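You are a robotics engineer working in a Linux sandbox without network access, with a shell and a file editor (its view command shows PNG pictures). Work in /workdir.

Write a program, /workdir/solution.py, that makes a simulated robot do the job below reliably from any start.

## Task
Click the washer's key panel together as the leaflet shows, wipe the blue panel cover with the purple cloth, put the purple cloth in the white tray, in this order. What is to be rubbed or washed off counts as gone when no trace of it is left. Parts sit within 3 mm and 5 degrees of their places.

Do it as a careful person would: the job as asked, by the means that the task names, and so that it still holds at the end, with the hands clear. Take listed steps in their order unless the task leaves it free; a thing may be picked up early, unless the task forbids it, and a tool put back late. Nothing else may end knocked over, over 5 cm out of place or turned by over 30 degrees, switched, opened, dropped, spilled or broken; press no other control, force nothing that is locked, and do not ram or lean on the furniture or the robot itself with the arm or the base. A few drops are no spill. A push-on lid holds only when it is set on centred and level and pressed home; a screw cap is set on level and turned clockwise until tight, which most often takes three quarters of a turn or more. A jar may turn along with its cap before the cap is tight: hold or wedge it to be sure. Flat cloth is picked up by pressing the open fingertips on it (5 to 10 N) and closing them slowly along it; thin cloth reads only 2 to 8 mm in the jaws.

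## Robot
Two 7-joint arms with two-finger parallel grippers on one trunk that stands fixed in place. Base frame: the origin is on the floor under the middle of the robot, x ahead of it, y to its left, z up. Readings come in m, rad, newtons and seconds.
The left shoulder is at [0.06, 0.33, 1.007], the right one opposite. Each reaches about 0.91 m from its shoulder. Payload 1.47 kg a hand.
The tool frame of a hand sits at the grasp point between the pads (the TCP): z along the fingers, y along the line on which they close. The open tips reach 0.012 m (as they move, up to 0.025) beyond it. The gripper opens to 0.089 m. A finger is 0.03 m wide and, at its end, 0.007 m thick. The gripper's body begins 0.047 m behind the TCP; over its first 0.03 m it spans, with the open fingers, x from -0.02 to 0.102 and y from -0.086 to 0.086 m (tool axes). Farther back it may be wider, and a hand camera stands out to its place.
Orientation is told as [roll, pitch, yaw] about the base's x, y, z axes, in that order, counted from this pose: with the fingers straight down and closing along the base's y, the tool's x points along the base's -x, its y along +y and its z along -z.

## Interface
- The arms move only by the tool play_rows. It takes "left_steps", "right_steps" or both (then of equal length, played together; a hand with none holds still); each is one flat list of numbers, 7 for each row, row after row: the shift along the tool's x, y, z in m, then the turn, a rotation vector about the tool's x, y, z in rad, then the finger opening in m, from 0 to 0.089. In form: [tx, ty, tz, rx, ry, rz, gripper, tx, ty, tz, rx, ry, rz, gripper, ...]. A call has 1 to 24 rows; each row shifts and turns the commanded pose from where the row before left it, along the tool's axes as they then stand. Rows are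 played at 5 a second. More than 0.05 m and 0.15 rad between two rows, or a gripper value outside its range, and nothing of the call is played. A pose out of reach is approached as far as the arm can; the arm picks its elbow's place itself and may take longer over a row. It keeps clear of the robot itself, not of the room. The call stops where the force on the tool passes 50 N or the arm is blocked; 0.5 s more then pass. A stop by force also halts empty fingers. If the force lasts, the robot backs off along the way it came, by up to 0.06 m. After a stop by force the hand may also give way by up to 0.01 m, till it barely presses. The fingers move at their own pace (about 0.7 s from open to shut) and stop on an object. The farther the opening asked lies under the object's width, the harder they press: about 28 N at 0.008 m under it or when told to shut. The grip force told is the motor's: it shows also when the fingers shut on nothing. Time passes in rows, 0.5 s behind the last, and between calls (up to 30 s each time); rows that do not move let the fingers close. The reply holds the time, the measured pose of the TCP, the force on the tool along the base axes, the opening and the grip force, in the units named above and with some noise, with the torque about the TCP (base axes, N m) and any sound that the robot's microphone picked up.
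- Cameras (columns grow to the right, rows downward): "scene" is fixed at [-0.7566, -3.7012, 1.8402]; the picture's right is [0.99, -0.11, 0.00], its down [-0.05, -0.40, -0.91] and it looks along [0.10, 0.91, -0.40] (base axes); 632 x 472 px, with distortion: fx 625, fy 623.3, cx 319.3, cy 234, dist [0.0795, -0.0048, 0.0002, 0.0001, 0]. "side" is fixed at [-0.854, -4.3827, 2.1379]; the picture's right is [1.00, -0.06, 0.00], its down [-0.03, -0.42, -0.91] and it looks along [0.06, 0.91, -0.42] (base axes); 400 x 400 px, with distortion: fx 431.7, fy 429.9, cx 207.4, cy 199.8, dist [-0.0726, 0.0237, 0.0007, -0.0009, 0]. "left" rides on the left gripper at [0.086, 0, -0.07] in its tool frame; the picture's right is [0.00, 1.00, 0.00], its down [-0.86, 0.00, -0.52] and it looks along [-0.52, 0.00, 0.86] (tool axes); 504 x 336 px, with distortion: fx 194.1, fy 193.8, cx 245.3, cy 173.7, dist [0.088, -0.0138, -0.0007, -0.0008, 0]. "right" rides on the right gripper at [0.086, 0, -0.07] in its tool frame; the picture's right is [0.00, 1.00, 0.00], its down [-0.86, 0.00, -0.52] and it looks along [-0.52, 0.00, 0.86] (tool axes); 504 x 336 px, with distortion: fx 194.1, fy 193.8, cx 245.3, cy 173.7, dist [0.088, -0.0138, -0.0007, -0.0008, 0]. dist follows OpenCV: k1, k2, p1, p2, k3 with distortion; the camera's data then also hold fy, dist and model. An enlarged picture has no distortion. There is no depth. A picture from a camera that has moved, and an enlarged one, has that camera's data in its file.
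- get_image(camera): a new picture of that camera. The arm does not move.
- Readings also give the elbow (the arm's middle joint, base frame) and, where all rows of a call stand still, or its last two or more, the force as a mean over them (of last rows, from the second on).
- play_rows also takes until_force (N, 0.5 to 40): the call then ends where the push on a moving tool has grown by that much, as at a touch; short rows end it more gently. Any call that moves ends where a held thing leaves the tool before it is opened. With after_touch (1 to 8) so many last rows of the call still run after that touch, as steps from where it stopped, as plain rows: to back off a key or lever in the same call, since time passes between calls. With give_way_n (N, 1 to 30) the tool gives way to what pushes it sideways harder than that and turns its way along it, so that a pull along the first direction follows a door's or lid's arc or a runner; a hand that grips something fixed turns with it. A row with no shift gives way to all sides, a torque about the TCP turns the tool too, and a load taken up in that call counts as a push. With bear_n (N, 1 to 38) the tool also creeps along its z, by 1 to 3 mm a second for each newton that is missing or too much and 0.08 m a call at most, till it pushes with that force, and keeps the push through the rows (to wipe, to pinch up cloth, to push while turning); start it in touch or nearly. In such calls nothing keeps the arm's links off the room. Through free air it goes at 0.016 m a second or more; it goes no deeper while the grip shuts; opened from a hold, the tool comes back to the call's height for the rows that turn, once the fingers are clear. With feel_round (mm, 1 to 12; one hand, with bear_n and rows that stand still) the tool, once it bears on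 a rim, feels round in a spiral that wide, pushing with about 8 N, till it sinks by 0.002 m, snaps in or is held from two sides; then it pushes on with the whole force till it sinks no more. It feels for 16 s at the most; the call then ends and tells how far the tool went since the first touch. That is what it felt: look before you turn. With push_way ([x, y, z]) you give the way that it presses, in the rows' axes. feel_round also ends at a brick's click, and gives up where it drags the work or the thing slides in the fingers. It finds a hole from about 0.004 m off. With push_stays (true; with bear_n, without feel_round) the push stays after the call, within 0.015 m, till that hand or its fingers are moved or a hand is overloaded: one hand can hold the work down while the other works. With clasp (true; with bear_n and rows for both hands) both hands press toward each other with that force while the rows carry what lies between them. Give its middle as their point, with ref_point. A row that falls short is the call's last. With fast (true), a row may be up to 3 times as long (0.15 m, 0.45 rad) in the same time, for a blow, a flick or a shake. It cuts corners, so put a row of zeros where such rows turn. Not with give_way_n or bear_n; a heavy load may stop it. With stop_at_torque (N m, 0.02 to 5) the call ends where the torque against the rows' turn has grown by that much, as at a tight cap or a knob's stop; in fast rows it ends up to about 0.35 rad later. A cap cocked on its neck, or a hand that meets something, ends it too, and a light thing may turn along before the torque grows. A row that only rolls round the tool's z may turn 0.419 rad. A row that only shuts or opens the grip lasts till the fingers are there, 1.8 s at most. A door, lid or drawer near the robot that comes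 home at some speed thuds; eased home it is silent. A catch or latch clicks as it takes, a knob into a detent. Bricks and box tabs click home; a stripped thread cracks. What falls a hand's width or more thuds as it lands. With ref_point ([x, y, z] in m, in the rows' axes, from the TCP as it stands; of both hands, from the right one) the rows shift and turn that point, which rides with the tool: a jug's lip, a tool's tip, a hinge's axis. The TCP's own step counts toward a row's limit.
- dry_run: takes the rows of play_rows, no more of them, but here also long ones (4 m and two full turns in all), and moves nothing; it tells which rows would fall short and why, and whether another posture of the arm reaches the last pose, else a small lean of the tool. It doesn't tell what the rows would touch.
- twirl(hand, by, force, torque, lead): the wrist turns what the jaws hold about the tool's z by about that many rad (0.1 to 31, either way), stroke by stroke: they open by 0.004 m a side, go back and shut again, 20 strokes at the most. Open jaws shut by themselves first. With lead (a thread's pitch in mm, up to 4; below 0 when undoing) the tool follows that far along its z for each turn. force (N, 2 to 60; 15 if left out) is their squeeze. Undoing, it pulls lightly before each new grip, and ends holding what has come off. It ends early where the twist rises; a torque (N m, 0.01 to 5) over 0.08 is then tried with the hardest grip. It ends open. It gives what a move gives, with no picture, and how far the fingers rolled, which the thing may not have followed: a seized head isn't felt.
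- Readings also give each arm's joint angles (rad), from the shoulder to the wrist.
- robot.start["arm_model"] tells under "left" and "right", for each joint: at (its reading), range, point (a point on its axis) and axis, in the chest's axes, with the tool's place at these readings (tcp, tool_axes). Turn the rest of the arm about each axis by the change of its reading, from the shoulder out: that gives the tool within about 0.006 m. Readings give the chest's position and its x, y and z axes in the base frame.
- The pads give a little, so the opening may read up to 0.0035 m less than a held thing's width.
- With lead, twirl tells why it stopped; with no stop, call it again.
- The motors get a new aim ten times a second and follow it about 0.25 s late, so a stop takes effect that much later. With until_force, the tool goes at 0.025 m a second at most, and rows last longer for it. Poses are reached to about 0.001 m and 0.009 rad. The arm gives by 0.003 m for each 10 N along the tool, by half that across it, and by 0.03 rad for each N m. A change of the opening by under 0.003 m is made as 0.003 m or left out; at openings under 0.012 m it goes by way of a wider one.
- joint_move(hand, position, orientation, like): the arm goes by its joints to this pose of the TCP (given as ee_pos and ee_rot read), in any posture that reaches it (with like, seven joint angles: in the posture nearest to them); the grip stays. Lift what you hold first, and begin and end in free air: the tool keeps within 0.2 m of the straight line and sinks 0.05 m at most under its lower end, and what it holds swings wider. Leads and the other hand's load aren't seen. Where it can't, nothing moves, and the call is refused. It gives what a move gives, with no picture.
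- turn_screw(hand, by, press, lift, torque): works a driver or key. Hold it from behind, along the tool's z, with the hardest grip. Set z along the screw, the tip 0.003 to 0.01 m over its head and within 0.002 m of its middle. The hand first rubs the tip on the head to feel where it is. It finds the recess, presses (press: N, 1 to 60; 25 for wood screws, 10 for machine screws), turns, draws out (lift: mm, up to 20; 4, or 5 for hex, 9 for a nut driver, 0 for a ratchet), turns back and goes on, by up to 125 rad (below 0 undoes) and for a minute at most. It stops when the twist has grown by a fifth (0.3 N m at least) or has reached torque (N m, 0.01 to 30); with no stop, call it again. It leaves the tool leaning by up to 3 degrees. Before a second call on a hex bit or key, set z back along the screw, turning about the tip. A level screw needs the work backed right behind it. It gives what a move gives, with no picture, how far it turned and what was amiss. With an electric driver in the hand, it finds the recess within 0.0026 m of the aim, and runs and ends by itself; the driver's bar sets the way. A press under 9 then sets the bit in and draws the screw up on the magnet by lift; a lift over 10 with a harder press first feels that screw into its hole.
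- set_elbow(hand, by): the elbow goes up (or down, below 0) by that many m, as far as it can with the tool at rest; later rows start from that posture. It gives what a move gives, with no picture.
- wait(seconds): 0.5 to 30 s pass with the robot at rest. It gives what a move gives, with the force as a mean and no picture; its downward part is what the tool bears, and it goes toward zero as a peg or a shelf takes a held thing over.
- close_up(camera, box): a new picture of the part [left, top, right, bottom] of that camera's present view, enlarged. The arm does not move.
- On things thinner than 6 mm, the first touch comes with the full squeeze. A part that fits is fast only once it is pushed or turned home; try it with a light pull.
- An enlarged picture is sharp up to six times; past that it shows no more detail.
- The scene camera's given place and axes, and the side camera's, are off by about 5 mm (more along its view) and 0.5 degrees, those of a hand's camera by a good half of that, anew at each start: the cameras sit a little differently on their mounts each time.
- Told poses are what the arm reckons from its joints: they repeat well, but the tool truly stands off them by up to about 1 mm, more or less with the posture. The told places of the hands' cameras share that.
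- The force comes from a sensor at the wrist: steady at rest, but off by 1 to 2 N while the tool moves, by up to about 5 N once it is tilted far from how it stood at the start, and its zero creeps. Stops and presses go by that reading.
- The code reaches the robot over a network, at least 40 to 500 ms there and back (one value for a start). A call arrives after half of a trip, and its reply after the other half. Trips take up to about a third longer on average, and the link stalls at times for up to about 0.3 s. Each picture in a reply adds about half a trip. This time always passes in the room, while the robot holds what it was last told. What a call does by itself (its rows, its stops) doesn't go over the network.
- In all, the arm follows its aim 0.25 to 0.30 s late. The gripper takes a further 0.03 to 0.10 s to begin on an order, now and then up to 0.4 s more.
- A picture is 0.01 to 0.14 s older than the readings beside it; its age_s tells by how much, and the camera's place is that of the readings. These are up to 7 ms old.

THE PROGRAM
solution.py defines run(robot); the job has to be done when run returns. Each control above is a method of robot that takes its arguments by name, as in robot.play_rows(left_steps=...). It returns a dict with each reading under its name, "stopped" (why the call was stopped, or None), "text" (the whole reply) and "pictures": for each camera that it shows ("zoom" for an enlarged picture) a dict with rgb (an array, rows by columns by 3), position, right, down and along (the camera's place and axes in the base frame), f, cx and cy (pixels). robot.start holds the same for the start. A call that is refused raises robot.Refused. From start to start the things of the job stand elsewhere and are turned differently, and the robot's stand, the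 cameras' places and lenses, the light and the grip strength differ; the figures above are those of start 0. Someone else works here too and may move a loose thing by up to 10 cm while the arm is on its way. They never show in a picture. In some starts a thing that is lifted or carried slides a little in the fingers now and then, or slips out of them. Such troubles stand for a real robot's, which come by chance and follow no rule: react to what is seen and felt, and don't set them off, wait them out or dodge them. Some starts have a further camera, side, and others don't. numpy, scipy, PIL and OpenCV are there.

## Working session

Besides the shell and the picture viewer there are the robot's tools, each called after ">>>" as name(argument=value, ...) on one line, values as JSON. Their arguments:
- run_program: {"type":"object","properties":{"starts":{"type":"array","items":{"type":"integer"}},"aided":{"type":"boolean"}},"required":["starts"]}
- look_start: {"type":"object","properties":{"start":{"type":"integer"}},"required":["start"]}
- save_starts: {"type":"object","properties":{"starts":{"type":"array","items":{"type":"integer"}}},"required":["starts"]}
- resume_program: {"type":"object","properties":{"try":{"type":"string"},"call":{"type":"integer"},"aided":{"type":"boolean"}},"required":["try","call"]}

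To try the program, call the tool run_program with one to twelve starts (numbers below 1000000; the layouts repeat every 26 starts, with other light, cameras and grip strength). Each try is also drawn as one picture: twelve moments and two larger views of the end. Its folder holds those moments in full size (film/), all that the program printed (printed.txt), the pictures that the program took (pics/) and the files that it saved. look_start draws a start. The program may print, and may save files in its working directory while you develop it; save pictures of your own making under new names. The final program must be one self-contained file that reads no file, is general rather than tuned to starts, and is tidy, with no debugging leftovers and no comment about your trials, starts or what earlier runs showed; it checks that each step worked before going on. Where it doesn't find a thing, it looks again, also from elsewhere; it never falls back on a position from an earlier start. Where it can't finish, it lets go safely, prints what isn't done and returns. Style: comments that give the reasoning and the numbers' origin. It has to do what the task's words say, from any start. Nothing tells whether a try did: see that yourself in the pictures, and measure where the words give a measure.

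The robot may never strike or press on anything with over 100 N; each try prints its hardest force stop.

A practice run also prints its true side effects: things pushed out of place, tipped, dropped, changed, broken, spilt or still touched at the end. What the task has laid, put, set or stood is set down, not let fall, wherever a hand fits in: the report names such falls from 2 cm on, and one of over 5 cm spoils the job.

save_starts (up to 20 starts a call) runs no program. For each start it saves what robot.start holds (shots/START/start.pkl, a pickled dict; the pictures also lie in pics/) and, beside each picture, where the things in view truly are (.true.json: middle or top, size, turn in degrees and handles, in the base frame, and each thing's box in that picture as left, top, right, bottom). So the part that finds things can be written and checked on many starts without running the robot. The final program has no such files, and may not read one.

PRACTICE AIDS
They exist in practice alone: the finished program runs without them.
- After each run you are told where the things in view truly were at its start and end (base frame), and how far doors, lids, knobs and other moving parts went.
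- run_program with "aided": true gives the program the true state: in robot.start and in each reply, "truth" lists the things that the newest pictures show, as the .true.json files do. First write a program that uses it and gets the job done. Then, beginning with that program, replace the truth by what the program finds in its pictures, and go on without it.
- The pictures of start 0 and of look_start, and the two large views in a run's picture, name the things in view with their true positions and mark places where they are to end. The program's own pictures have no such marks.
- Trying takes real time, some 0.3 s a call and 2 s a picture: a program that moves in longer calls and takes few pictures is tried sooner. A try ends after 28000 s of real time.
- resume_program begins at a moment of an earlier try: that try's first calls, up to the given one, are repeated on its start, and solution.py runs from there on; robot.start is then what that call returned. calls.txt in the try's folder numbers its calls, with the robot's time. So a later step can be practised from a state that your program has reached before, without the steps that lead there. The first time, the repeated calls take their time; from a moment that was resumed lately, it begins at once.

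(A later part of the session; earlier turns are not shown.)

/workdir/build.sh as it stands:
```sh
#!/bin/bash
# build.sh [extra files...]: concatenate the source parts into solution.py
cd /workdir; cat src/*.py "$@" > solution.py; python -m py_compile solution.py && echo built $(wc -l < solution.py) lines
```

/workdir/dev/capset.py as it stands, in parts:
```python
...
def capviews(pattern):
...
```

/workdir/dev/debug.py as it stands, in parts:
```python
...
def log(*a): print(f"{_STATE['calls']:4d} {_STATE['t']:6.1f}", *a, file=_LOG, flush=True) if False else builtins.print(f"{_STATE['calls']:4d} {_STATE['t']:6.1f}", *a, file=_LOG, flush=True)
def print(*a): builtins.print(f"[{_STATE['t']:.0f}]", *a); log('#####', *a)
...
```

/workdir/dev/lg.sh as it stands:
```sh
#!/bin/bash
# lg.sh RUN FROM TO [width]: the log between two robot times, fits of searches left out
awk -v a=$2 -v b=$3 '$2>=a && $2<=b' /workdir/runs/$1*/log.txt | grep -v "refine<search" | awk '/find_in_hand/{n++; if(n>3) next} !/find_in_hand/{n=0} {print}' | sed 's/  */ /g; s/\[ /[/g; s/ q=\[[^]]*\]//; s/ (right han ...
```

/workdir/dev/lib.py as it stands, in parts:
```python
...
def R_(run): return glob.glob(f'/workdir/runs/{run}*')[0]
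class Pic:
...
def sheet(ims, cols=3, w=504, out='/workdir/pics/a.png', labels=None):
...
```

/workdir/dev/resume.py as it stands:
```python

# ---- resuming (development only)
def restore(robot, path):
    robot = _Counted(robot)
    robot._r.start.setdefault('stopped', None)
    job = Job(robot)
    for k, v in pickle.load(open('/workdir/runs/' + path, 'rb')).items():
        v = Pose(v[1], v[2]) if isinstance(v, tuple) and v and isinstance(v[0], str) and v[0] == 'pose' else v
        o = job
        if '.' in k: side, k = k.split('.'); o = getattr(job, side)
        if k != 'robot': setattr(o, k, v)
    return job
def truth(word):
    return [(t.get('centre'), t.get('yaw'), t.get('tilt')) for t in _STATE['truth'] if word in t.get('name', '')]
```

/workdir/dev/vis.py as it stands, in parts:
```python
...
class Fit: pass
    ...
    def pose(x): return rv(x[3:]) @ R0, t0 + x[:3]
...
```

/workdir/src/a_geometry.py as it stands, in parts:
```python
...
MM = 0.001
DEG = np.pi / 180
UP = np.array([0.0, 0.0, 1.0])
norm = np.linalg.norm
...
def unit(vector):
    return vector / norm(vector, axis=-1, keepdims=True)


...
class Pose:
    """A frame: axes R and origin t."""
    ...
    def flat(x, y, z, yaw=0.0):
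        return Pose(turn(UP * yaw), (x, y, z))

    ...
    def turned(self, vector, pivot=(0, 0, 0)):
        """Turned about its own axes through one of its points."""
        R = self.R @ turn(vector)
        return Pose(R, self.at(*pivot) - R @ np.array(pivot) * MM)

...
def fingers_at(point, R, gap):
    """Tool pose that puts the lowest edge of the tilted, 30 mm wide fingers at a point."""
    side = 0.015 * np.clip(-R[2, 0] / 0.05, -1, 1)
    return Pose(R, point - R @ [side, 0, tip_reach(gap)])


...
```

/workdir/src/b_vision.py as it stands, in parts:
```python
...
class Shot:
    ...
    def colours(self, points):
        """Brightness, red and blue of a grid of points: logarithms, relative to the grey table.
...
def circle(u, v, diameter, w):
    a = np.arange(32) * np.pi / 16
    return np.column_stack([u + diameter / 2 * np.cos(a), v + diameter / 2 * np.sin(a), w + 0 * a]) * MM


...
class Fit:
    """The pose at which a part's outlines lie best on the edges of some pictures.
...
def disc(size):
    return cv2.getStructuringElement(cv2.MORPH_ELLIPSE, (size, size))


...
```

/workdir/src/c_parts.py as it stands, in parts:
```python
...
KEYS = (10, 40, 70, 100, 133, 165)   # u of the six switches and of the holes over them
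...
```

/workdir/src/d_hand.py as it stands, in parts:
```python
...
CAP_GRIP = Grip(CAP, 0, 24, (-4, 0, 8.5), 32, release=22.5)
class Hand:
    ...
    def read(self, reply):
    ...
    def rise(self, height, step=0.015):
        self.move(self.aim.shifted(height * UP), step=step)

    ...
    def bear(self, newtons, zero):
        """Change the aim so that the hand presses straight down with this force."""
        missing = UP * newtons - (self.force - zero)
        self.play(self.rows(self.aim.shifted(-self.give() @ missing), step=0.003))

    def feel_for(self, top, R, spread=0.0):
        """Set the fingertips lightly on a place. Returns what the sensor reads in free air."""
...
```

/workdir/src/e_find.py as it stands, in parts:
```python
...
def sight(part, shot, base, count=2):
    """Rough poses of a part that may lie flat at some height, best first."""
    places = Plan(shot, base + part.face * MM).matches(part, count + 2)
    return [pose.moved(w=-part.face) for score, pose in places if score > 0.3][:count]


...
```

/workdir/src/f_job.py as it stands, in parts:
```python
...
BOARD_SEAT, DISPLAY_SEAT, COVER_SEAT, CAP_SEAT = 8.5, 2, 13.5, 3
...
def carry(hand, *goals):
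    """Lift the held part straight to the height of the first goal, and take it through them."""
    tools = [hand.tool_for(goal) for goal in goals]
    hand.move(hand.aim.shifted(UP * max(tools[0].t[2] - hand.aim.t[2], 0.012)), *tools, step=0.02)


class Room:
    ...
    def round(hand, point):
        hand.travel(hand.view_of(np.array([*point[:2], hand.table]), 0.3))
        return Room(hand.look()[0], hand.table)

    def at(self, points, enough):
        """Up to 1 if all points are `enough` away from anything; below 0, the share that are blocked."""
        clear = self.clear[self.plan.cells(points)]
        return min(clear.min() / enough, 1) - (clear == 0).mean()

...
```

View /workdir/pics/a.png

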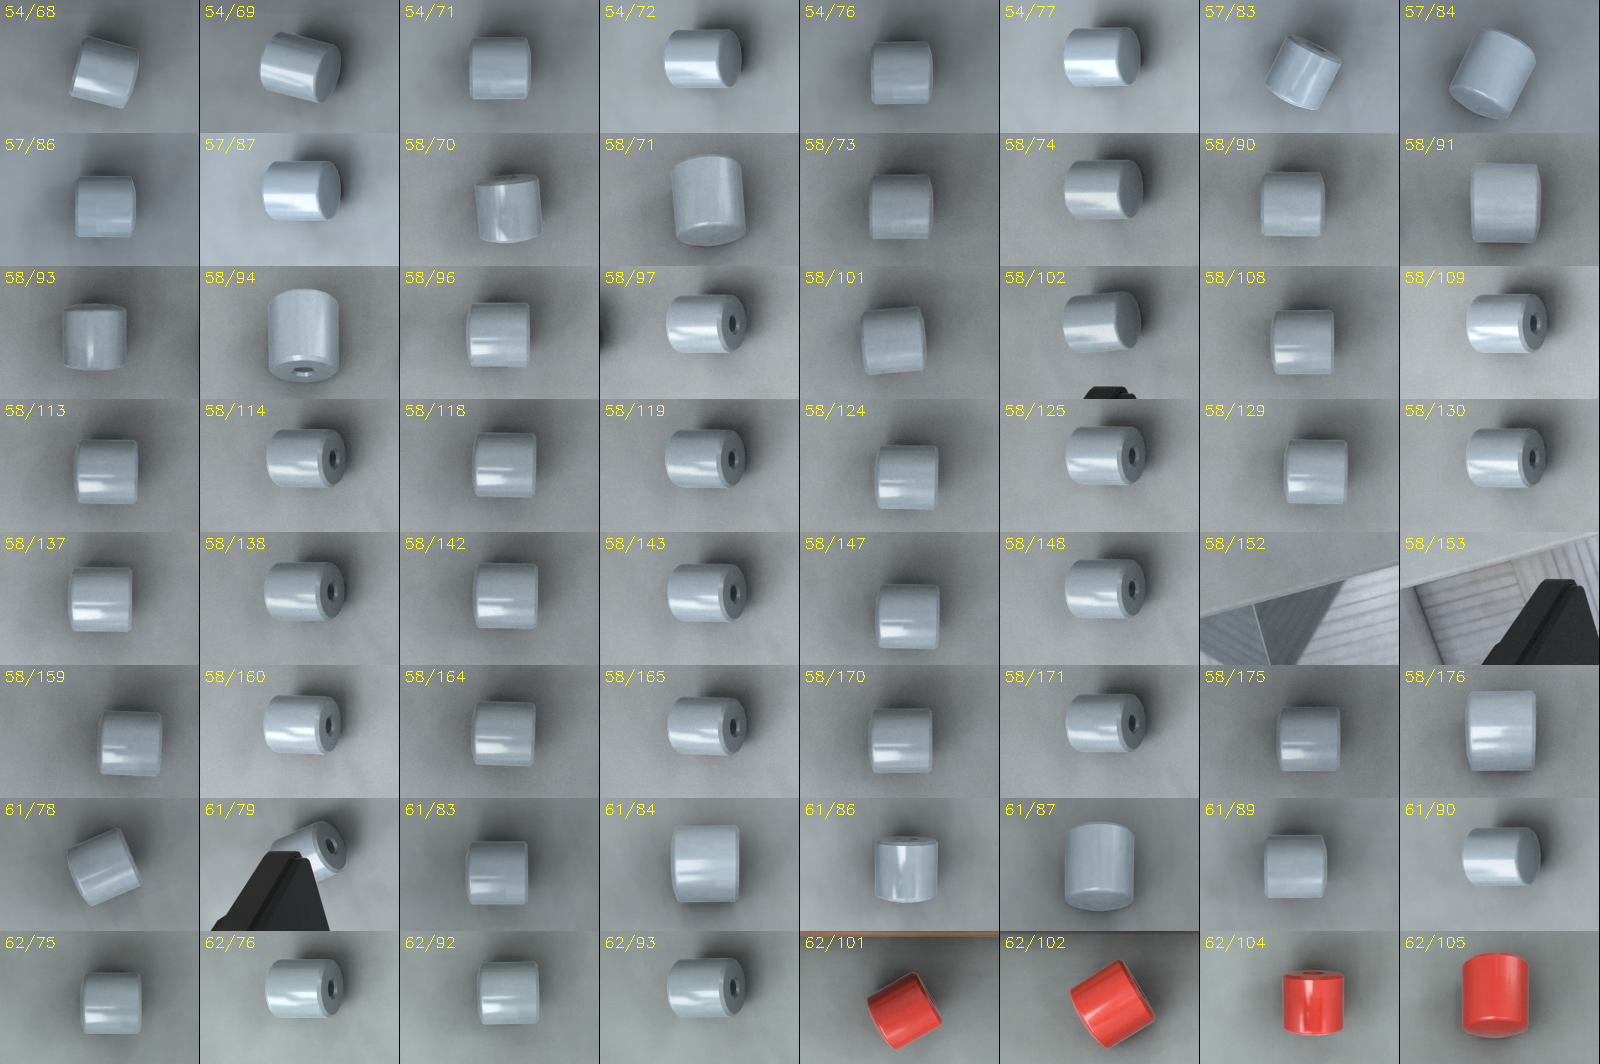

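```bash
cd /workdir && cat > dev/t25.py <<'EOF'
exec(open('/workdir/dev/capset.py').read())
def ring(shot, cap):
    steps = np.arange(-9, 9.1, 0.2)
    face = np.stack(np.meshgrid(steps, steps, [20]), -1)[:, :, 0] * MM
    light = cv2.GaussianBlur(shot.colours(cap.carry(face))[..., 0].astype(np.float32), (0, 0), 1.5)
    dv, du = np.gradient(light, 0.2)
    best = []
    for radius in (2.75, 3.25, 3.75):
        a = np.arange(24) * np.pi / 12
        rad = [np.abs(np.roll(du*np.cos(b) + dv*np.sin(b), (-round(radius*np.sin(b)/.2), -round(radius*np.cos(b)/.2)), (0, 1)))[25:-25, 25:-25] for b in a]
        best.append(np.percentile(rad, 25, axis=0).max())
    hat = cv2.morphologyEx(light, cv2.MORPH_BLACKHAT, disc(45))[25:-25, 25:-25]
    return best, np.percentile(hat, 90), light
out = []
for run, part, pics, lead in capviews('03[345]_'):
    lead = Pose.flat(*lead.t[:2], Pic(run, pics[0]).table if lead.t[2] < 0.76 else lead.t[2])
    shots = [Pic(run, n).shots[1] for n in pics[:2]]
    leads = sight(part, shots[0], lead.t[2])
    if not leads: continue
    start = min(leads, key=lambda other: norm(other.t - lead.t)); middle = (0, 0, 10)
    lying = [start.turned(UP * yaw * DEG).turned([0, np.pi / 2, 0], middle) for yaw in range(0, 360, 30)] if len(pics) > 1 else []
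    fits = [Fit(part.shapes[:1], pose, shots, slack, (4, 2, 1.2, 0.6), middle) for pose, slack in
            [(start, (5, 5, 0.1, 0.05, 0.05, 0.05))] + [(pose, (0.3, 5, 5, 20, 1, 0.05)) for pose in lying]]
    fit = max(fits, key=lambda fit: fit.closeness); cap = fit.pose; shot = shots[-1]
    cap = cap.turned([np.pi * (cap.R[:, 2] @ (shot.pose.t - cap.at(w=10)) < 0), 0, 0], middle)
    ang = np.degrees(np.arccos(unit(shot.pose.t - cap.at(w=20)) @ cap.R[:, 2]))
    b, hat, light = ring(shot, cap)
    out.append((max(b), f'{run[2]}{run[-2:]}/{pics[-1]} {max(b):.3f} h{hat:.2f} {ang:.0f}', light, b, fit.share, part.name))
out.sort(key=lambda o: -o[0])
for o in out[:64]: print(o[1], np.round(o[3], 3)*100, round(o[4], 2), o[5])
print(len(out))
ims = [cv2.cvtColor(np.clip(128 + 160*(o[2] - np.median(o[2])), 0, 255).astype(np.uint8), cv2.COLOR_GRAY2BGR) for o in out[:48]]
sheet(ims, 8, 200, labels=[o[1] for o in out])
EOF
time python dev/t25.py
```

```text
558/157 0.936 h1.19 8 [93.6 44.  22.8] 0.88 silver cap
562/71 0.759 h1.24 8 [75.9 35.7 31.3] 1.0 silver cap
558/88 0.758 h1.18 8 [75.8 32.6 24. ] 1.0 silver cap
562/73 0.680 h1.05 9 [68.  36.3 29. ] 1.0 silver cap
558/173 0.680 h1.00 8 [68.  35.1 29.9] 1.0 silver cap
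558/116 0.659 h0.83 4 [65.9 42.1 33.4] 1.0 silver cap
562/78 0.649 h0.94 9 [64.9 44.3 32.2] 0.63 silver cap
565/80 0.640 h0.98 8 [64.  34.4 25.8] 1.0 silver cap
558/167 0.640 h0.95 8 [64.  42.7 34.4] 0.82 silver cap
562/90 0.636 h0.99 9 [63.6 31.9 26.7] 1.0 silver cap
565/104 0.635 h1.00 8 [63.5 36.3 28.7] 1.0 silver cap
558/140 0.624 h1.13 9 [62.4 36.7 27.2] 1.0 silver cap
558/111 0.614 h0.94 7 [61.4 37.5 32.1] 1.0 silver cap
558/122 0.609 h0.96 8 [60.9 31.8 26.9] 1.0 silver cap
565/73 0.608 h0.96 8 [60.8 35.6 29. ] 1.0 silver cap
565/99 0.604 h0.93 8 [60.4 39.5 29.9] 0.62 silver cap
565/90 0.567 h0.96 8 [56.7 46.8 19.4] 0.6 silver cap
565/85 0.561 h0.86 8 [56.1 36.5 29.6] 1.0 silver cap
561/81 0.537 h0.96 8 [53.7 37.2 24.3] 0.69 silver cap
558/145 0.528 h0.95 7 [52.8 39.3 30. ] 0.8 silver cap
558/132 0.516 h0.94 8 [51.6 42.2 31.6] 0.87 silver cap
558/127 0.511 h1.16 9 [51.1 38.6 28.7] 0.85 silver cap
562/95 0.509 h0.98 9 [50.9 40.8 28.5] 0.73 silver cap
558/162 0.497 h1.03 8 [49.7 42.4 32.1] 0.74 silver cap
561/79 0.496 h0.65 65 [49.6 18.2 16. ] 0.95 silver cap
562/76 0.483 h0.70 69 [48.3 17.6 13.5] 0.91 silver cap
565/110 0.480 h0.95 8 [48.  38.  31.3] 0.6 silver cap
558/99 0.473 h0.98 8 [40.4 47.3 19. ] 0.75 silver cap
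558/119 0.468 h0.71 65 [46.8 15.7 12.6] 0.87 silver cap
558/97 0.458 h0.69 65 [45.8 14.3 11.7] 0.91 silver cap
565/113 0.450 h0.70 67 [45.  15.5 10. ] 0.85 silver cap
565/102 0.445 h0.66 68 [44.5 18.4 13.2] 0.86 silver cap
562/93 0.444 h0.66 69 [44.4 16.1 13.9] 0.97 silver cap
565/115 0.433 h0.89 9 [35.2 43.3 33.8] 0.68 silver cap
558/114 0.427 h0.71 66 [42.7 14.2 15.4] 0.94 silver cap
565/76 0.424 h0.68 68 [42.4 17.2 14.1] 0.83 silver cap
558/165 0.408 h0.71 65 [40.8 15.2 16.2] 0.87 silver cap
558/130 0.408 h0.67 67 [40.8 14.1 14.3] 0.95 silver cap
558/171 0.392 h0.71 64 [39.2 13.3  9.4] 0.91 silver cap
558/148 0.390 h0.68 66 [39.  11.6 12.1] 0.88 silver cap
565/107 0.386 h0.66 66 [38.6 11.4 11. ] 0.88 silver cap
558/143 0.382 h0.70 65 [38.2 13.7 13.9] 0.89 silver cap
558/109 0.379 h0.68 64 [37.9 13.1 13.6] 0.93 silver cap
558/125 0.367 h0.68 65 [36.7 12.  14. ] 0.86 silver cap
565/97 0.359 h0.67 66 [35.9 11.5 11.2] 0.88 silver cap
565/88 0.358 h0.68 65 [35.8 10.  10.6] 0.94 silver cap
565/83 0.314 h0.69 66 [31.4 12.9 11.8] 0.87 silver cap
562/110 0.160 h0.43 8 [13.3 16.  11.8] 0.94 red cap
565/122 0.117 h0.28 8 [11.7 10.4  9.1] 0.94 red cap
558/160 0.115 h0.18 71 [ 6.1  6.8 11.5] 0.95 silver cap
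558/94 0.113 h0.04 74 [11.3  4.9  4.7] 0.91 silver cap
557/96 0.087 h0.25 9 [8.7 8.2 5.4] 0.95 red cap
446/63 0.071 h0.20 9 [7.1 6.7 4.3] 0.94 red cap
446/59 0.062 h0.08 9 [6.2 4.3 2.5] 1.0 silver cap
563/97 0.057 h0.19 9 [4.5 5.7 4.4] 1.0 silver cap
561/76 0.057 h0.14 9 [5.7 5.5 3.8] 1.0 silver cap
558/77 0.056 h0.16 8 [5.6 4.2 3.2] 0.99 silver cap
453/55 0.055 h0.11 8 [5.5 4.5 4.7] 0.99 silver cap
563/88 0.054 h0.18 9 [5.4 5.4 4.5] 0.96 silver cap
563/84 0.054 h0.23 8 [4.6 5.4 4.4] 0.97 silver cap
454/79 0.052 h0.23 7 [4.6 5.2 4.7] 0.98 silver cap
557/92 0.052 h0.19 8 [5.  5.2 3.7] 0.99 silver cap
558/104 0.051 h0.24 8 [5.1 5.  4.8] 0.98 silver cap
565/126 0.051 h0.12 9 [5.1 4.8 3.9] 0.93 green cap
158
real	0m34.964s
user	0m32.494s
sys	0m2.739s
```

View /workdir/pics/a.png

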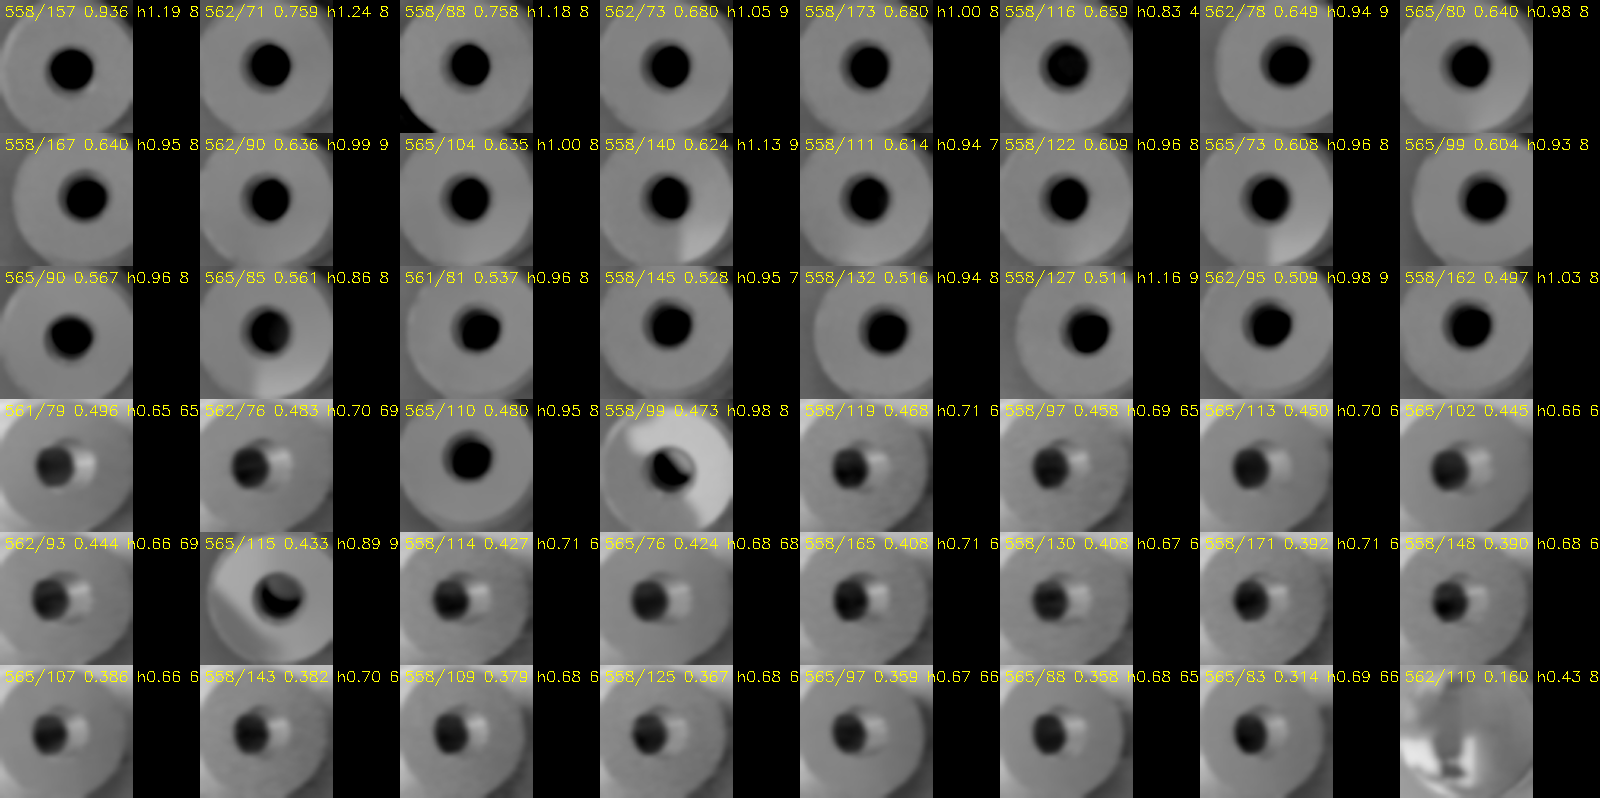

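```bash
cd /workdir && cat > dev/t26.py <<'EOF'
exec(open('/workdir/dev/capset.py').read())
def socket(shot, cap):
    steps = np.arange(-5, 5.1, 0.5) * MM
    centres = np.stack(np.meshgrid(steps, steps, [0]), -1).reshape(-1, 1, 3)
    def ring(size):
        light, red, blue = np.moveaxis(shot.colours(cap.carry(centres + circle(0, 0, size, 20))), -1, 0)
        return light - (red + blue) / 3 + np.maximum(np.maximum(red, blue), 0)
    return np.percentile(ring(9) - ring(4), 20, axis=1).max()
out = []
for run, part, pics, lead in capviews('03[2345]_'):
    lead = Pose.flat(*lead.t[:2], Pic(run, pics[0]).table if lead.t[2] < 0.76 else lead.t[2])
    shots = [Pic(run, n).shots[1] for n in pics[:2]]
    leads = sight(part, shots[0], lead.t[2])
    if not leads: continue
    start = min(leads, key=lambda other: norm(other.t - lead.t)); middle = (0, 0, 10)
    lying = [start.turned(UP * yaw * DEG).turned([0, np.pi / 2, 0], middle) for yaw in range(0, 360, 30)] if len(pics) > 1 else []
    fits = [Fit(part.shapes[:1], pose, shots, slack, (4, 2, 1.2, 0.6), middle) for pose, slack in
            [(start, (5, 5, 0.1, 0.05, 0.05, 0.05))] + [(pose, (0.3, 5, 5, 20, 1, 0.05)) for pose in lying]]
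    fit = max(fits, key=lambda fit: fit.closeness); cap = fit.pose; shot = shots[-1]
    cap = cap.turned([np.pi * (cap.R[:, 2] @ (shot.pose.t - cap.at(w=10)) < 0), 0, 0], middle)
    ang = np.degrees(np.arccos(unit(shot.pose.t - cap.at(w=20)) @ cap.R[:, 2]))
    out.append((socket(shot, cap), f'{run[2]}{run[-2:]}/{pics[-1]} {ang:.0f} {part.name[0]}'))
out.sort(key=lambda o: -o[0])
print(len(out), '; '.join(f'{o[0]:.2f} {o[1]}' for o in out[:70]))
out = []
for run in sorted(glob.glob('/workdir/runs/03[2345]_*')):
    run = run.split('/')[-1]
    for n in re.findall(r'PIC (\d+) right insert_cap', open(R_(run)+'/log.txt').read()):
        p = Pic(run, int(n)); out.append((socket(p.shots[1], p.expected), f'{run[2]}{run[-2:]}/{n}'))
out.sort(key=lambda o: -o[0])
print(len(out), '; '.join(f'{o[0]:.2f} {o[1]}' for o in out[:20]))
EOF
time python dev/t26.py
```

```text
158 1.23 562/71 8 s; 1.17 558/88 8 s; 1.15 558/157 8 s; 1.03 558/127 9 s; 1.01 562/73 9 s; 0.97 562/90 9 s; 0.96 565/80 8 s; 0.94 558/162 8 s; 0.94 558/140 9 s; 0.94 558/167 8 s; 0.93 558/173 8 s; 0.92 562/78 9 s; 0.92 565/99 8 s; 0.92 565/104 8 s; 0.92 558/122 8 s; 0.92 562/95 9 s; 0.92 565/110 8 s; 0.91 565/73 8 s; 0.91 558/145 7 s; 0.91 561/81 8 s; 0.91 558/132 8 s; 0.90 565/90 8 s; 0.86 558/111 7 s; 0.81 558/116 4 s; 0.77 565/85 8 s; 0.60 558/99 8 s; 0.57 562/76 69 s; 0.57 558/109 64 s; 0.56 558/119 65 s; 0.56 565/113 67 s; 0.55 565/102 68 s; 0.54 558/165 65 s; 0.54 558/97 65 s; 0.54 558/114 66 s; 0.53 558/143 65 s; 0.52 565/76 68 s; 0.52 565/115 9 s; 0.52 558/171 64 s; 0.49 562/93 69 s; 0.49 558/125 65 s; 0.48 558/148 66 s; 0.48 561/79 65 s; 0.47 565/88 65 s; 0.47 565/83 66 s; 0.46 558/130 67 s; 0.45 565/97 66 s; 0.44 565/107 66 s; 0.18 558/160 71 s; 0.10 454/69 70 s; 0.07 562/108 69 r; 0.07 558/71 75 s; 0.07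 561/87 74 s; 0.06 562/105 77 r; 0.06 557/84 75 s; 0.06 563/79 77 s; 0.04 558/94 74 s; 0.03 558/91 92 s; 0.03 557/87 71 s; 0.03 561/93 8 s; 0.03 558/104 8 s; 0.03 557/89 8 s; 0.02 450/62 8 s; 0.02 558/151 14 s; 0.02 561/76 9 s; 0.02 563/82 69 s; 0.02 454/79 7 s; 0.02 454/83 8 s; 0.02 562/110 8 r; 0.02 558/102 70 s; 0.02 563/88 9 s
69 0.28 562/115; 0.25 563/98; 0.25 557/93; 0.23 562/96; 0.22 563/110; 0.22 563/102; 0.22 557/101; 0.22 450/55; 0.21 562/111; 0.21 557/97; 0.21 563/85; 0.19 557/78; 0.19 454/92; 0.19 563/106; 0.18 452/57; 0.18 558/105; 0.18 450/63; 0.18 452/47; 0.17 561/98; 0.17 452/51
real	0m35.067s
user	0m32.747s
sys	0m2.823s
```

```bash
cd /workdir && for r in 034_start46 034_start52 034_start54 035_start57 035_start61 035_start62 035_start65; do echo "== $r"; grep -E "feel_for<press_home n=3|bear<press_home" runs/$r/log.txt | awk '{ if ($0 ~ /feel_for/) printf "\n%s:", $2; match($0, /p=\[[^]]*\]/); s=substr($0,RSTART+3,RLENGTH-4); split(s,a," "); match($0, /F=\[[^]]*\]/); f=substr($0,RSTART+3,RLENGTH-4); split(f,b," "); printf " %s/%s(%s)%s", a[1], a[3], b[3], ($0 ~ /snap/ ? "S" : "") }'; echo; done
```

```text
== 034_start46

227.0: 762.2/804.2(0.9) 762./804.(7.5) 761.8/803.8(14.6) 761.9/803.5(17.9) 761.5/802.7(20.1)S 762.4/803.(3.5)
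291.2: 762.7/809.8(0.2) 761.9/809.2(7.6) 761.6/809.(14.6) 761.5/808.9(18.6) 761.8/807.9(22.1)S 763.4/808.3(3.1)
355.2: 764.8/817.7(0.2) 764./817.3(4.4) 763.9/817.(8.1) 763.8/816.(11.7)S 764.2/816.3(2.5)
402.2: 764.6/817.8(0.5) 763.9/817.4(3.6) 763.9/817.1(9.1) 763.4/816.2(11.4)S 763.8/816.4(2.5)
446.6: 764.2/817.7(0.6) 764.2/817.3(4.6) 763.2/816.9(8.) 763.3/816.1(11.8)S 764./816.5(2.6)
490.8: 764.2/817.6(0.4) 763.2/817.4(4.6) 763.3/817.1(8.4) 763.1/816.1(10.8)S 763.5/816.3(2.7)
535.1: 764.3/817.7(0.4) 764.2/817.3(5.2) 762.7/816.8(7.5) 763.4/815.8(12.1)S 763.7/816.(2.4)
600.7: 765.1/817.6(0.7) 764.5/817.2(4.5) 763.5/816.7(8.7) 764.2/816.1(11.3)S 764.5/816.4(2.9)
== 034_start52

193.2: 760.8/804.1(0.1) 760.3/803.9(7.3) 760.1/803.7(13.5) 760.1/803.5(17.6) 760.1/802.8(20.8)S 760.5/803.(2.2)
255.1: 759.9/808.7(-0.1) 759.7/808.3(8.2) 759.2/808.2(14.5) 759.1/808.1(18.8) 759./807.3(21.1)S 760.9/807.6(2.1)
316.0: 764.7/817.3(0.5) 763.9/816.9(4.8) 763.4/816.8(6.9) 763.7/815.7(12.1)S 765.2/815.9(2.1)
364.3: 764.2/817.1(0.6) 763.7/816.8(4.3) 763.3/816.4(7.8) 763.2/815.6(11.3)S 763.5/815.9(2.6)
429.3: 764.9/817.2(1.1) 764.2/816.9(4.5) 763.8/816.7(8.) 763.5/815.5(11.6)S 763.8/815.8(2.4)
475.2: 765.1/817.(0.4) 764.5/816.6(4.6) 763.5/816.5(7.9) 763.7/815.6(11.9)S 764.1/815.9(2.)
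519.2: 764.9/817.2(0.3) 764.1/816.8(4.8) 763.9/816.6(7.6) 763.8/815.6(11.4)S 764.1/815.8(2.6)
564.5: 764.2/817.3(0.3) 763.6/816.8(4.2) 763.3/816.4(9.1) 763.2/815.7(11.1)S 763.9/815.9(2.2)
== 034_start54

319.9: 761.4/804.2(0.4) 761.2/803.9(8.1) 761./803.7(13.9) 760.9/803.6(18.) 760.9/802.8(21.6)S 761.2/802.9(3.5)
381.3: 762./808.9(0.8) 761.5/808.5(7.7) 761.5/808.4(13.7) 761.7/808.3(18.6) 761.1/807.4(22.)S 762.1/807.8(1.2)
445.5: 763.7/816.6(1.2) 762.9/816.5(5.4) 763./816.3(8.7) 763./815.3(11.4)S 764./815.4(3.4)
493.2: 763.8/816.8(1.3) 763.2/816.4(5.5) 762.7/815.9(9.5) 762.9/815.2(13.1)S 763.3/815.4(3.5)
693.9: 764.1/816.5(1.) 763./816.4(4.9) 762.6/816.(9.3) 762.7/815.1(12.2)S 764.3/815.7(1.4)
742.9: 764./816.7(1.1) 764./816.6(2.8)
783.3: 763.6/816.7(1.3) 763.5/816.3(4.9) 762.2/815.4(8.7) 762.5/815.(12.1)S 763.1/815.1(3.2)
829.2: 763.7/816.9(1.) 762.9/816.4(5.4) 763./816.2(8.8) 762.2/815.(12.5)S 762.8/815.4(3.1)
== 035_start57

476.0: 759.6/804.1(-0.9) 758.8/803.9(7.8) 758.6/803.8(12.1) 758.4/803.5(16.1) 758./802.7(20.1)S 758.8/802.9(2.)
604.7: 758.3/808.9(-0.7) 757.9/808.6(6.2) 757.4/808.1(13.1) 757.3/808.(16.8) 757.2/807.2(20.6)S 757.9/807.6(-0.6)
669.2: 764.3/817.(0.7) 763.1/816.8(4.9) 763.3/816.6(8.2) 763.3/815.7(11.6)S 763.7/815.6(3.6)
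738.0: 764./817.1(0.5) 763.4/816.9(4.9) 763.4/816.6(8.5) 763.2/815.6(10.4)S 764.2/815.7(3.1)
787.1: 764.5/816.9(0.6) 763.8/816.7(4.9) 763.7/816.4(8.2) 763.6/815.5(11.3)S 765./815.6(3.1)
941.2: 763.9/817.(0.8) 763.4/816.7(4.7) 762.4/816.5(8.) 763.1/815.5(12.)S 763.4/815.8(3.)
988.1: 763.7/817.2(0.4) 763.4/816.8(4.) 762.6/816.4(8.8) 763.1/815.5(11.6)S 763.4/815.7(2.9)
1036.9: 763.6/817.1(0.7) 763.5/816.8(4.3) 763.6/816.4(8.8) 763.2/815.5(11.9)S 763.5/815.8(2.5)
== 035_start61

414.5: 760.6/804.4(0.4) 760.3/804.2(7.3) 760.1/804.(15.2) 760.1/803.8(16.7) 760./802.7(21.3)S 760.6/803.1(2.4)
576.9: 760.6/809.(0.3) 760.5/808.6(7.6) 760.2/808.4(14.6) 760.3/808.4(19.) 759.9/807.2(21.1)S 760.9/807.8(2.6)
643.4: 763.4/816.8(-0.3) 762.3/816.3(3.9) 762.4/816.1(8.2) 762.1/815.(10.9)S 763.6/815.1(2.3)
695.3: 763.6/816.5(0.3) 763.1/816.3(3.8) 762.7/816.(7.8) 762.8/814.9(11.)S 763./815.1(2.3)
967.3: 764.1/816.5(0.4) 763.6/816.1(4.3) 763.1/815.9(7.8) 763.2/814.9(11.4)S 763.7/815.1(2.6)
1015.2: 763.3/816.8(0.4) 763./816.4(4.9) 762.4/815.8(8.7) 762.3/815.1(11.2)S 762.7/815.3(2.8)
1063.1: 763.7/816.7(0.3) 762.9/816.2(4.6) 762.6/816.(7.4) 762.4/814.9(12.2)S 762.9/815.1(3.)
1111.2: 763.4/816.6(0.) 763.5/816.(5.) 763./816.(8.) 762.7/815.3(11.7)S 763.1/815.5(2.6)
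== 035_start62

414.5: 760./803.9(0.2) 759.1/803.8(7.) 758.8/803.6(13.3) 758.8/803.5(17.3) 758.9/802.6(19.8)S 759.2/802.8(2.4)
532.6: 759.4/808.8(0.1) 758.8/808.5(5.9) 758.6/808.1(15.5) 758.5/808.(18.3) 758.5/807.(20.5)S 759.5/807.7(2.5)
614.1: 764.8/816.9(0.1) 763.8/816.6(4.5) 763.8/816.4(7.8) 763.3/815.2(11.6)S 765.2/815.4(2.8)
779.1: 764.1/817.(0.4) 763.1/816.6(3.3) 762.7/816.1(8.6) 762.8/815.5(11.)S 763.4/815.8(2.6)
827.7: 763.6/816.9(0.4) 763.1/816.6(4.9) 762.3/816.1(8.1) 762.5/815.3(11.6)S 762.9/815.6(2.1)
932.2: 763.8/824.2(0.3) 763.7/823.8(4.5) 763.6/823.3(7.1) 764.4/822.9(10.5) 766.1/822.2(15.2) 767.4/821.2(17.5) 771.7/819.(19.6) 774.7/817.8(1.3)
1080.4: 763.9/816.8(0.6) 763.3/816.6(3.9) 763.7/816.(8.7) 763.3/815.3(11.6)S 764./815.6(2.8)
1122.3: 763.8/816.9(0.3) 763./816.4(4.7) 763.4/816.2(7.8) 763./815.2(12.)S 763.3/815.6(2.5)
== 035_start65

351.1: 759.2/804.7(0.1) 758.4/804.4(7.1) 758.5/804.1(14.6) 758.4/804.(17.1) 758.5/803.4(21.2)S 760./803.4(2.3)
455.2: 758.6/809.7(-0.3) 758.4/809.4(7.1) 758./809.(14.) 757.8/808.9(17.6) 757.5/807.9(21.7)S 758.4/808.6(2.2)
546.6: 764.4/816.9(1.1) 764./816.5(4.9) 764./816.5(8.2) 763.4/815.6(12.4)S 765./815.6(2.7)
593.5: 764.6/817.2(0.6) 763.6/816.9(4.3) 763.1/816.4(8.9) 763.6/815.5(11.3)S 764.1/815.5(2.6)
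885.6: 764.8/816.9(0.6) 763.9/816.7(5.2) 764.2/816.5(9.1) 763.7/815.4(11.8)S 764./815.6(2.7)
1176.1: 764.7/824.5(1.) 764.2/823.7(4.2) 764.2/822.1(8.4) 764.6/821.8(12.2) 765.3/822.1(15.4) 767.4/820.8(18.7) 770.2/819.2(21.7) 772.6/819.(2.9)
1199.9: 763.2/823.2(0.7) 762.9/822.8(3.9) 763.4/822.7(8.7) 763.4/822.2(12.6) 762.8/822.(17.9) 762.1/821.5(20.8) 758.1/820.5(25.1) 758.6/821.(5.1)
1223.8: 764.7/822.(0.8) 764./821.8(5.2) 764.2/821.6(8.7) 763.7/821.4(13.5) 763.6/821.3(17.) 763.6/821.2(21.1) 764.2/821.(24.4) 765.9/821.8(3.7)
1248.1: 764.7/822.4(1.3) 763.6/822.1(4.5) 763.6/821.8(9.2) 763.9/821.6(12.6) 764.8/821.3(15.8) 766.3/820.7(19.) 769.4/819.2(21.2) 772.3/819.(3.2)
1296.8: 763.5/817.1(1.1) 763.1/816.7(5.1) 761.7/816.(8.9) 762.8/815.4(12.5)S 763.3/815.6(3.5)
1341.3: 763.7/817.(1.3) 763./816.7(4.8) 762.5/816.4(9.4) 763./815.4(12.4)S 763.2/815.7(3.6)
```

```bash
cd /workdir && dev/lg.sh 034_start54 715 748 260 | grep -v "fit other"; grep -h -o "heard.*" runs/03[45]*/log.txt | sed 's/[0-9.]\+/N/g' | sort | uniq -c | sort -rn | head -20
```

```text
 397 716.7 R take<take_cap n=5 p=[522.2 -197.6 803.4] a=[-29.9 23.8 0.1] d=[0.4 -0.2 0.5] gap=32.0 F=[-0.2 0.4 0.7] e=-0.30
 398 718.6 R touch<take n=6 p=[522.5 -196.8 778.9] a=[-29.9 23.8 0.1] d=[0.5 0.7 -0.3] gap=32.0 F=[-0.4 0.2 0.5] e=-0.30
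 399 719.8 R take<take_cap n=2 p=[522.4 -196.9 778.8] a=[-29.9 23.8 0.1] d=[0.4 0.6 -0.4] gap=32.0 F=[-0.5 0.4 0.5] e=-0.30
 400 721.5 R jaws<take n=4 p=[522.4 -196.9 778.9] a=[-29.9 23.8 0.1] d=[0.4 0.6 -0.3] gap=19.6 F=[-0.5 0.5 0.7] e=-0.30
 401 727.0 R carry<insert_cap n=24 p=[760.7 -50.3 827.1] a=[0.2 23.9 0. ] d=[0.9 -1.1 -0.5] gap=19.2 F=[-0.6 0.9 0.5] e=-0.27
 404 727.0 PIC 84 right insert_cap<fit_cap [(332, 504), (332, 504)]
 404 727.0 fit cap find_in_hand<insert_cap [760.8 -50.3 787.9] [-0.1 1.2 -0.2] moved [-0.1 0.8 -1.9] [-0. 1.3 -0.2] share 0.95 weak 0.95 n 74
 405 729.3 R insert_cap<fit_cap n=4 p=[759.1 -49.9 822.6] a=[0.2 24.9 0.1] d=[0.2 0.1 0.4] gap=19.2 F=[-0.1 0.8 0.6] e=-0.27
 406 731.5 R touch<insert_cap n=7 p=[759.1 -50. 811.4] a=[0.2 24.9 0.1] d=[0.1 -0. -0.5] gap=19.2 F=[-0.8 0.9 0.7] e=-0.27
 407 733.0 R jaws<release n=4 p=[759. -50. 811.5] a=[0.2 24.9 0.1] d=[-0. -0. -0.4] gap=22.4 F=[-0.7 0.8 0.6] e=-0.27
 408 735.1 R rise<insert_cap n=7 p=[759.3 -49.4 833.5] a=[0.2 24.9 0.1] d=[0.3 0.6 -0.4] gap=22.4 F=[-0.4 1.1 0.5] e=-0.27
 409 737.0 R travel<feel_for n=6 p=[763.7 -50.2 828.5] a=[0.2 24.4 0. ] d=[0. -0.2 0.2] gap=0.0 F=[-0.3 0.8 0.9] e=-0.27
 410 737.9 R feel_for<press_home n=1 p=[763.8 -50.2 828.4] a=[0.2 24.4 0. ] d=[0.1 -0.1 0. ] gap=0.0 F=[-0.3 0.9 0.8] e=-0.27
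 411 741.6 R touch<feel_for n=22 p=[763.9 -49.9 816.7] a=[0.2 24.4 0. ] d=[0. 0. 0.] gap=0.0 F=[0.1 1.1 1.3] e=-0.27 heard: snap stopped in row 15
 412 742.9 R feel_for<press_home n=3 p=[764. -49.9 816.7] a=[0.2 24.4 0. ] d=[0.1 0. 0. ] gap=0.0 F=[-0.1 1. 1.1] e=-0.27
 413 744.4 R bear<press_home n=4 p=[764. -49.9 816.6] a=[0.2 24.4 0.1] d=[0.2 0. 0.5] gap=0.0 F=[0. 1.1 2.8] e=-0.27
 414 745.9 R rise<press_home n=4 p=[763.6 -49.6 831.4] a=[0.1 24.1 0. ] d=[-0.2 0.3 0.3] gap=0.0 F=[-0.5 1.3 0.6] e=-0.27
 414 745.9 ##### Done: the silver cap in hole 4
 415 747.6 R travel<caps_in_holes n=5 p=[723.2 -40.7 875.6] a=[-0.1 30.7 -0. ] d=[0.5 -0.7 -0.1] gap=88.8 F=[-0.6 1.4 0.7] e=-0.27
 417 747.6 PIC 85 right caps_in_holes<fit_cap [(332, 504)]
     92 heard: snap
      2 heard: snap stopped in row N
```

```bash
cd /workdir && ls runs/034_start54 | head -30; grep -H "snap stopped" runs/03[45]*/log.txt | cut -c1-260; cat runs/034_start54/printed.txt; sed -n 408,416p runs/034_start54/calls.txt | cut -c1-300
```

```text
calls.txt
film
film.png
log.txt
pics
printed.txt
shots
solution.py
state_167.pkl
state_20.pkl
state_209.pkl
state_241.pkl
state_271.pkl
state_387.pkl
state_39.pkl
state_414.pkl
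state_443.pkl
state_472.pkl
state_475.pkl
state_512.pkl
state_527.pkl
state_80.pkl
runs/034_start54/log.txt: 411  741.6 R touch<feel_for n=22 p=[763.9 -49.9 816.7] a=[ 0.2 24.4  0. ] d=[0. 0. 0.] gap=0.0 F=[0.1 1.1 1.3] q=[ 0.2  1.   0.4  1.2 -0.7  0.7  0.8] e=-0.27 heard: snap stopped in row 15
runs/034_start55/log.txt: 307  464.4 R touch<feel_for n=22 p=[763.6   9.6 816.4] a=[-0.1 24.2 -0.2] d=[0. 0. 0.] gap=0.0 F=[-0.8  0.4  0.8] q=[ 0.3  1.1  0.3  1.  -0.6  0.8  0.8] e=-0.22 heard: snap stopped in row 15
[190] Done: the board on its pins
[230]   the black display slipped out of the fingers
[337] Done: the display on its header
[399] Done: the cover on the shell
[454] Done: the silver cap in hole 1
[502] Done: the silver cap in hole 2
[520]   the jaws did not close on the cap
[543]   the cap slipped out of the fingers
[551]   the silver cap has to be set upright in the open first
[581]   the silver cap has to be set upright in the open first
[598]   the right arm cannot reach that far
[613]   the right arm cannot reach that far
[614]   the right arm cannot reach that far
[634]   the silver cap has to be set upright in the open first
[703] Done: the silver cap in hole 3
[746] Done: the silver cap in hole 4
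[792] Done: the red cap in hole 5
[838] Done: the green cap in hole 6
[840] Done: the check of the caps
[934] Done: the cover wiped
[986] Done: the cloth in the tray
408 735.1 s play_rows
409 737.0 s play_rows
410 737.9 s play_rows
411 741.6 s play_rows
412 742.9 s play_rows
413 744.4 s play_rows
414 745.9 s play_rows
415 747.6 s play_rows
416 747.8 s get_image
```

```bash
cd /workdir && cat > dev/ex27.py <<'EOF'
def run(robot):
    job = restore(robot, '034_start54/state_414.pkl'); hand = job.right
    job.left.parked = True
    def tr():
        r = job.robot.get_image(camera='right')
        for t in r.get('truth', []):
            if 'cap' in t.get('name', ''): print(t)
    tr()
    for hole in (3, 2):
        top = job.cover.at(KEYS[hole], 0, CAP_SEAT + 20)
        zero = hand.feel_for(top, CAP_GRIP.R)
        print('hole', hole, 'expected', fingers_at(top, CAP_GRIP.R, 0).t[2], 'touch', hand.pose.t[2])
        for n in (5, 9, 13, 17, 1):
            hand.bear(n, zero); print(n, hand.pose.t[2], hand.force, hand.snaps)
        hand.rise(0.015)
    tr()
EOF
./build.sh dev/debug.py dev/resume.py dev/ex27.py
```

```text
built 1722 lines
```

>>> resume_program(try="runs/034_start54", call=414, aided=true)

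```text
start 54: the program ran to its end; ended at 784 s after 22 calls; force stops 0; side effects: none; picture: runs/036_start54/film.png
truly, at the start (base frame, m): green circuit board middle [0.658, 0.001, 0.747], turned -88.0 degrees; black display block middle [0.753, -0.304, 0.746], turned -58.0 degrees; blue panel cover middle [0.569, 0.02, 0.747], turned -95.0 degrees; silver key cap middle [0.539, -0.256, 0.75], turned 156.0 degrees; silver key cap middle [0.667, -0.215, 0.75], turned 176.0 degrees; silver key cap middle [0.617, -0.344, 0.75], turned 173.0 degrees; silver key cap middle [0.632, -0.257, 0.75], turned -160.0 degrees; red key cap middle [0.714, -0.188, 0.75], turned 161.0 degrees; green key cap middle [0.684, -0.294, 0.75], turned 178.0 degrees; purple cloth middle [0.62, 0.382, 0.743], its own corners [[0.53, 0.426, 0.742], [0.531, 0.425, 0.745], [0.71, 0.421, 0.745], [0.709, 0.424, 0.742]], 56% lying open; panel tray top [0.86, 0.385, 0.744], turned -90.0 degrees; teal t-shirt middle [0.771, -0.689, 0.742], its own corners (two of the hem, then the upper outer ends) [[0.565, -0.887, 0.742], [0.518, -0.557, 0.742], [0.85, -0.424, 0.743], [0.92, -0.923, 0.743]], the middle of its top edge [0.972, -0.661, 0.742], 100% lying open
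truly, at the end (base frame, m): green circuit board middle [0.761, 0.05, 0.767], turned -90.0 degrees; black display block middle [0.761, 0.155, 0.769], turned -90.0 degrees; blue panel cover middle [0.761, 0.05, 0.772], turned -90.0 degrees; silver key cap middle [0.761, -0.05, 0.779], turned 173.0 degrees; silver key cap middle [0.761, -0.02, 0.778], turned 155.0 degrees; silver key cap middle [0.761, 0.04, 0.778], turned -155.0 degrees; silver key cap middle [0.761, 0.01, 0.778], turned -133.0 degrees; red key cap middle [0.714, -0.188, 0.75], turned 161.0 degrees; green key cap middle [0.684, -0.294, 0.75], turned 178.0 degrees; purple cloth middle [0.62, 0.382, 0.743], its own corners [[0.53, 0.426, 0.742], [0.531, 0.425, 0.745], [0.71, 0.421, 0.745], [0.709, 0.424, 0.742]], 56% lying open; panel tray top [0.86, 0.385, 0.744], turned -90.0 degrees; beige panel shell middle [0.761, 0.05, 0.764], turned -90.0 degrees; leaflet middle [0.998, -0.054, 0.873], turned -92.0 degrees; white tray middle [0.86, 0.385, 0.755], turned -90.0 degrees
[746] {'name': 'silver key cap', 'centre': [0.761, -0.05, 0.779], 'size': [0.02, 0.02, 0.02], 'yaw': 173.0, 'tilt': 0, 'foot_top_z': [0.769, 0.789]}
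[746] {'name': 'silver key cap', 'centre': [0.761, -0.02, 0.778], 'size': [0.02, 0.02, 0.02], 'yaw': 155.0, 'tilt': 0, 'foot_top_z': [0.768, 0.788]}
[746] {'name': 'silver key cap', 'centre': [0.761, 0.04, 0.778], 'size': [0.02, 0.02, 0.02], 'yaw': -155.0, 'tilt': 0, 'foot_top_z': [0.768, 0.788]}
[746] {'name': 'silver key cap', 'centre': [0.761, 0.01, 0.778], 'size': [0.02, 0.02, 0.02], 'yaw': -133.0, 'tilt': 0, 'foot_top_z': [0.768, 0.788]}
[746] {'name': 'red key cap', 'centre': [0.714, -0.188, 0.75], 'size': [0.02, 0.02, 0.02], 'yaw': 161.0, 'tilt': 0, 'foot_top_z': [0.74, 0.76]}
[746] {'name': 'green key cap', 'centre': [0.684, -0.294, 0.75], 'size': [0.02, 0.02, 0.02], 'yaw': 178.0, 'tilt': 0, 'foot_top_z': [0.74, 0.76]}
[754] hole 3 expected 0.8172913954740509 touch 0.8169
[756] 5 0.8166 [0.3 1.8 4. ] 0
[757] 9 0.8164 [-1.8 -0.5 10.4] 0
[759] 13 0.8164 [ 1.   1.2 12.3] 0
[761] 17 0.8163 [-0.1  1.4 16.8] 0
[763] 1 0.8165 [-2.5  0.   4. ] 0
[773] hole 2 expected 0.8172913954740509 touch 0.8156
[775] 5 0.8153 [0.7 1.6 4.6] 0
[776] 9 0.8152 [-1.2  0.7 10. ] 0
[778] 13 0.8151 [-0.3  1.3 14.1] 0
[780] 17 0.815 [ 1.8  1.8 17.3] 0
[783] 1 0.8152 [-1.6 -0.2  4.1] 0
[784] {'name': 'silver key cap', 'centre': [0.761, -0.05, 0.779], 'size': [0.02, 0.02, 0.02], 'yaw': 173.0, 'tilt': 0, 'foot_top_z': [0.769, 0.789]}
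[784] {'name': 'silver key cap', 'centre': [0.761, -0.02, 0.778], 'size': [0.02, 0.02, 0.02], 'yaw': 155.0, 'tilt': 0, 'foot_top_z': [0.768, 0.788]}
[784] {'name': 'silver key cap', 'centre': [0.761, 0.04, 0.778], 'size': [0.02, 0.02, 0.02], 'yaw': -155.0, 'tilt': 0, 'foot_top_z': [0.768, 0.788]}
[784] {'name': 'silver key cap', 'centre': [0.761, 0.01, 0.778], 'size': [0.02, 0.02, 0.02], 'yaw': -133.0, 'tilt': 0, 'foot_top_z': [0.768, 0.788]}
[784] {'name': 'red key cap', 'centre': [0.714, -0.188, 0.75], 'size': [0.02, 0.02, 0.02], 'yaw': 161.0, 'tilt': 0, 'foot_top_z': [0.74, 0.76]}
[784] {'name': 'green key cap', 'centre': [0.684, -0.294, 0.75], 'size': [0.02, 0.02, 0.02], 'yaw': 178.0, 'tilt': 0, 'foot_top_z': [0.74, 0.76]}
```

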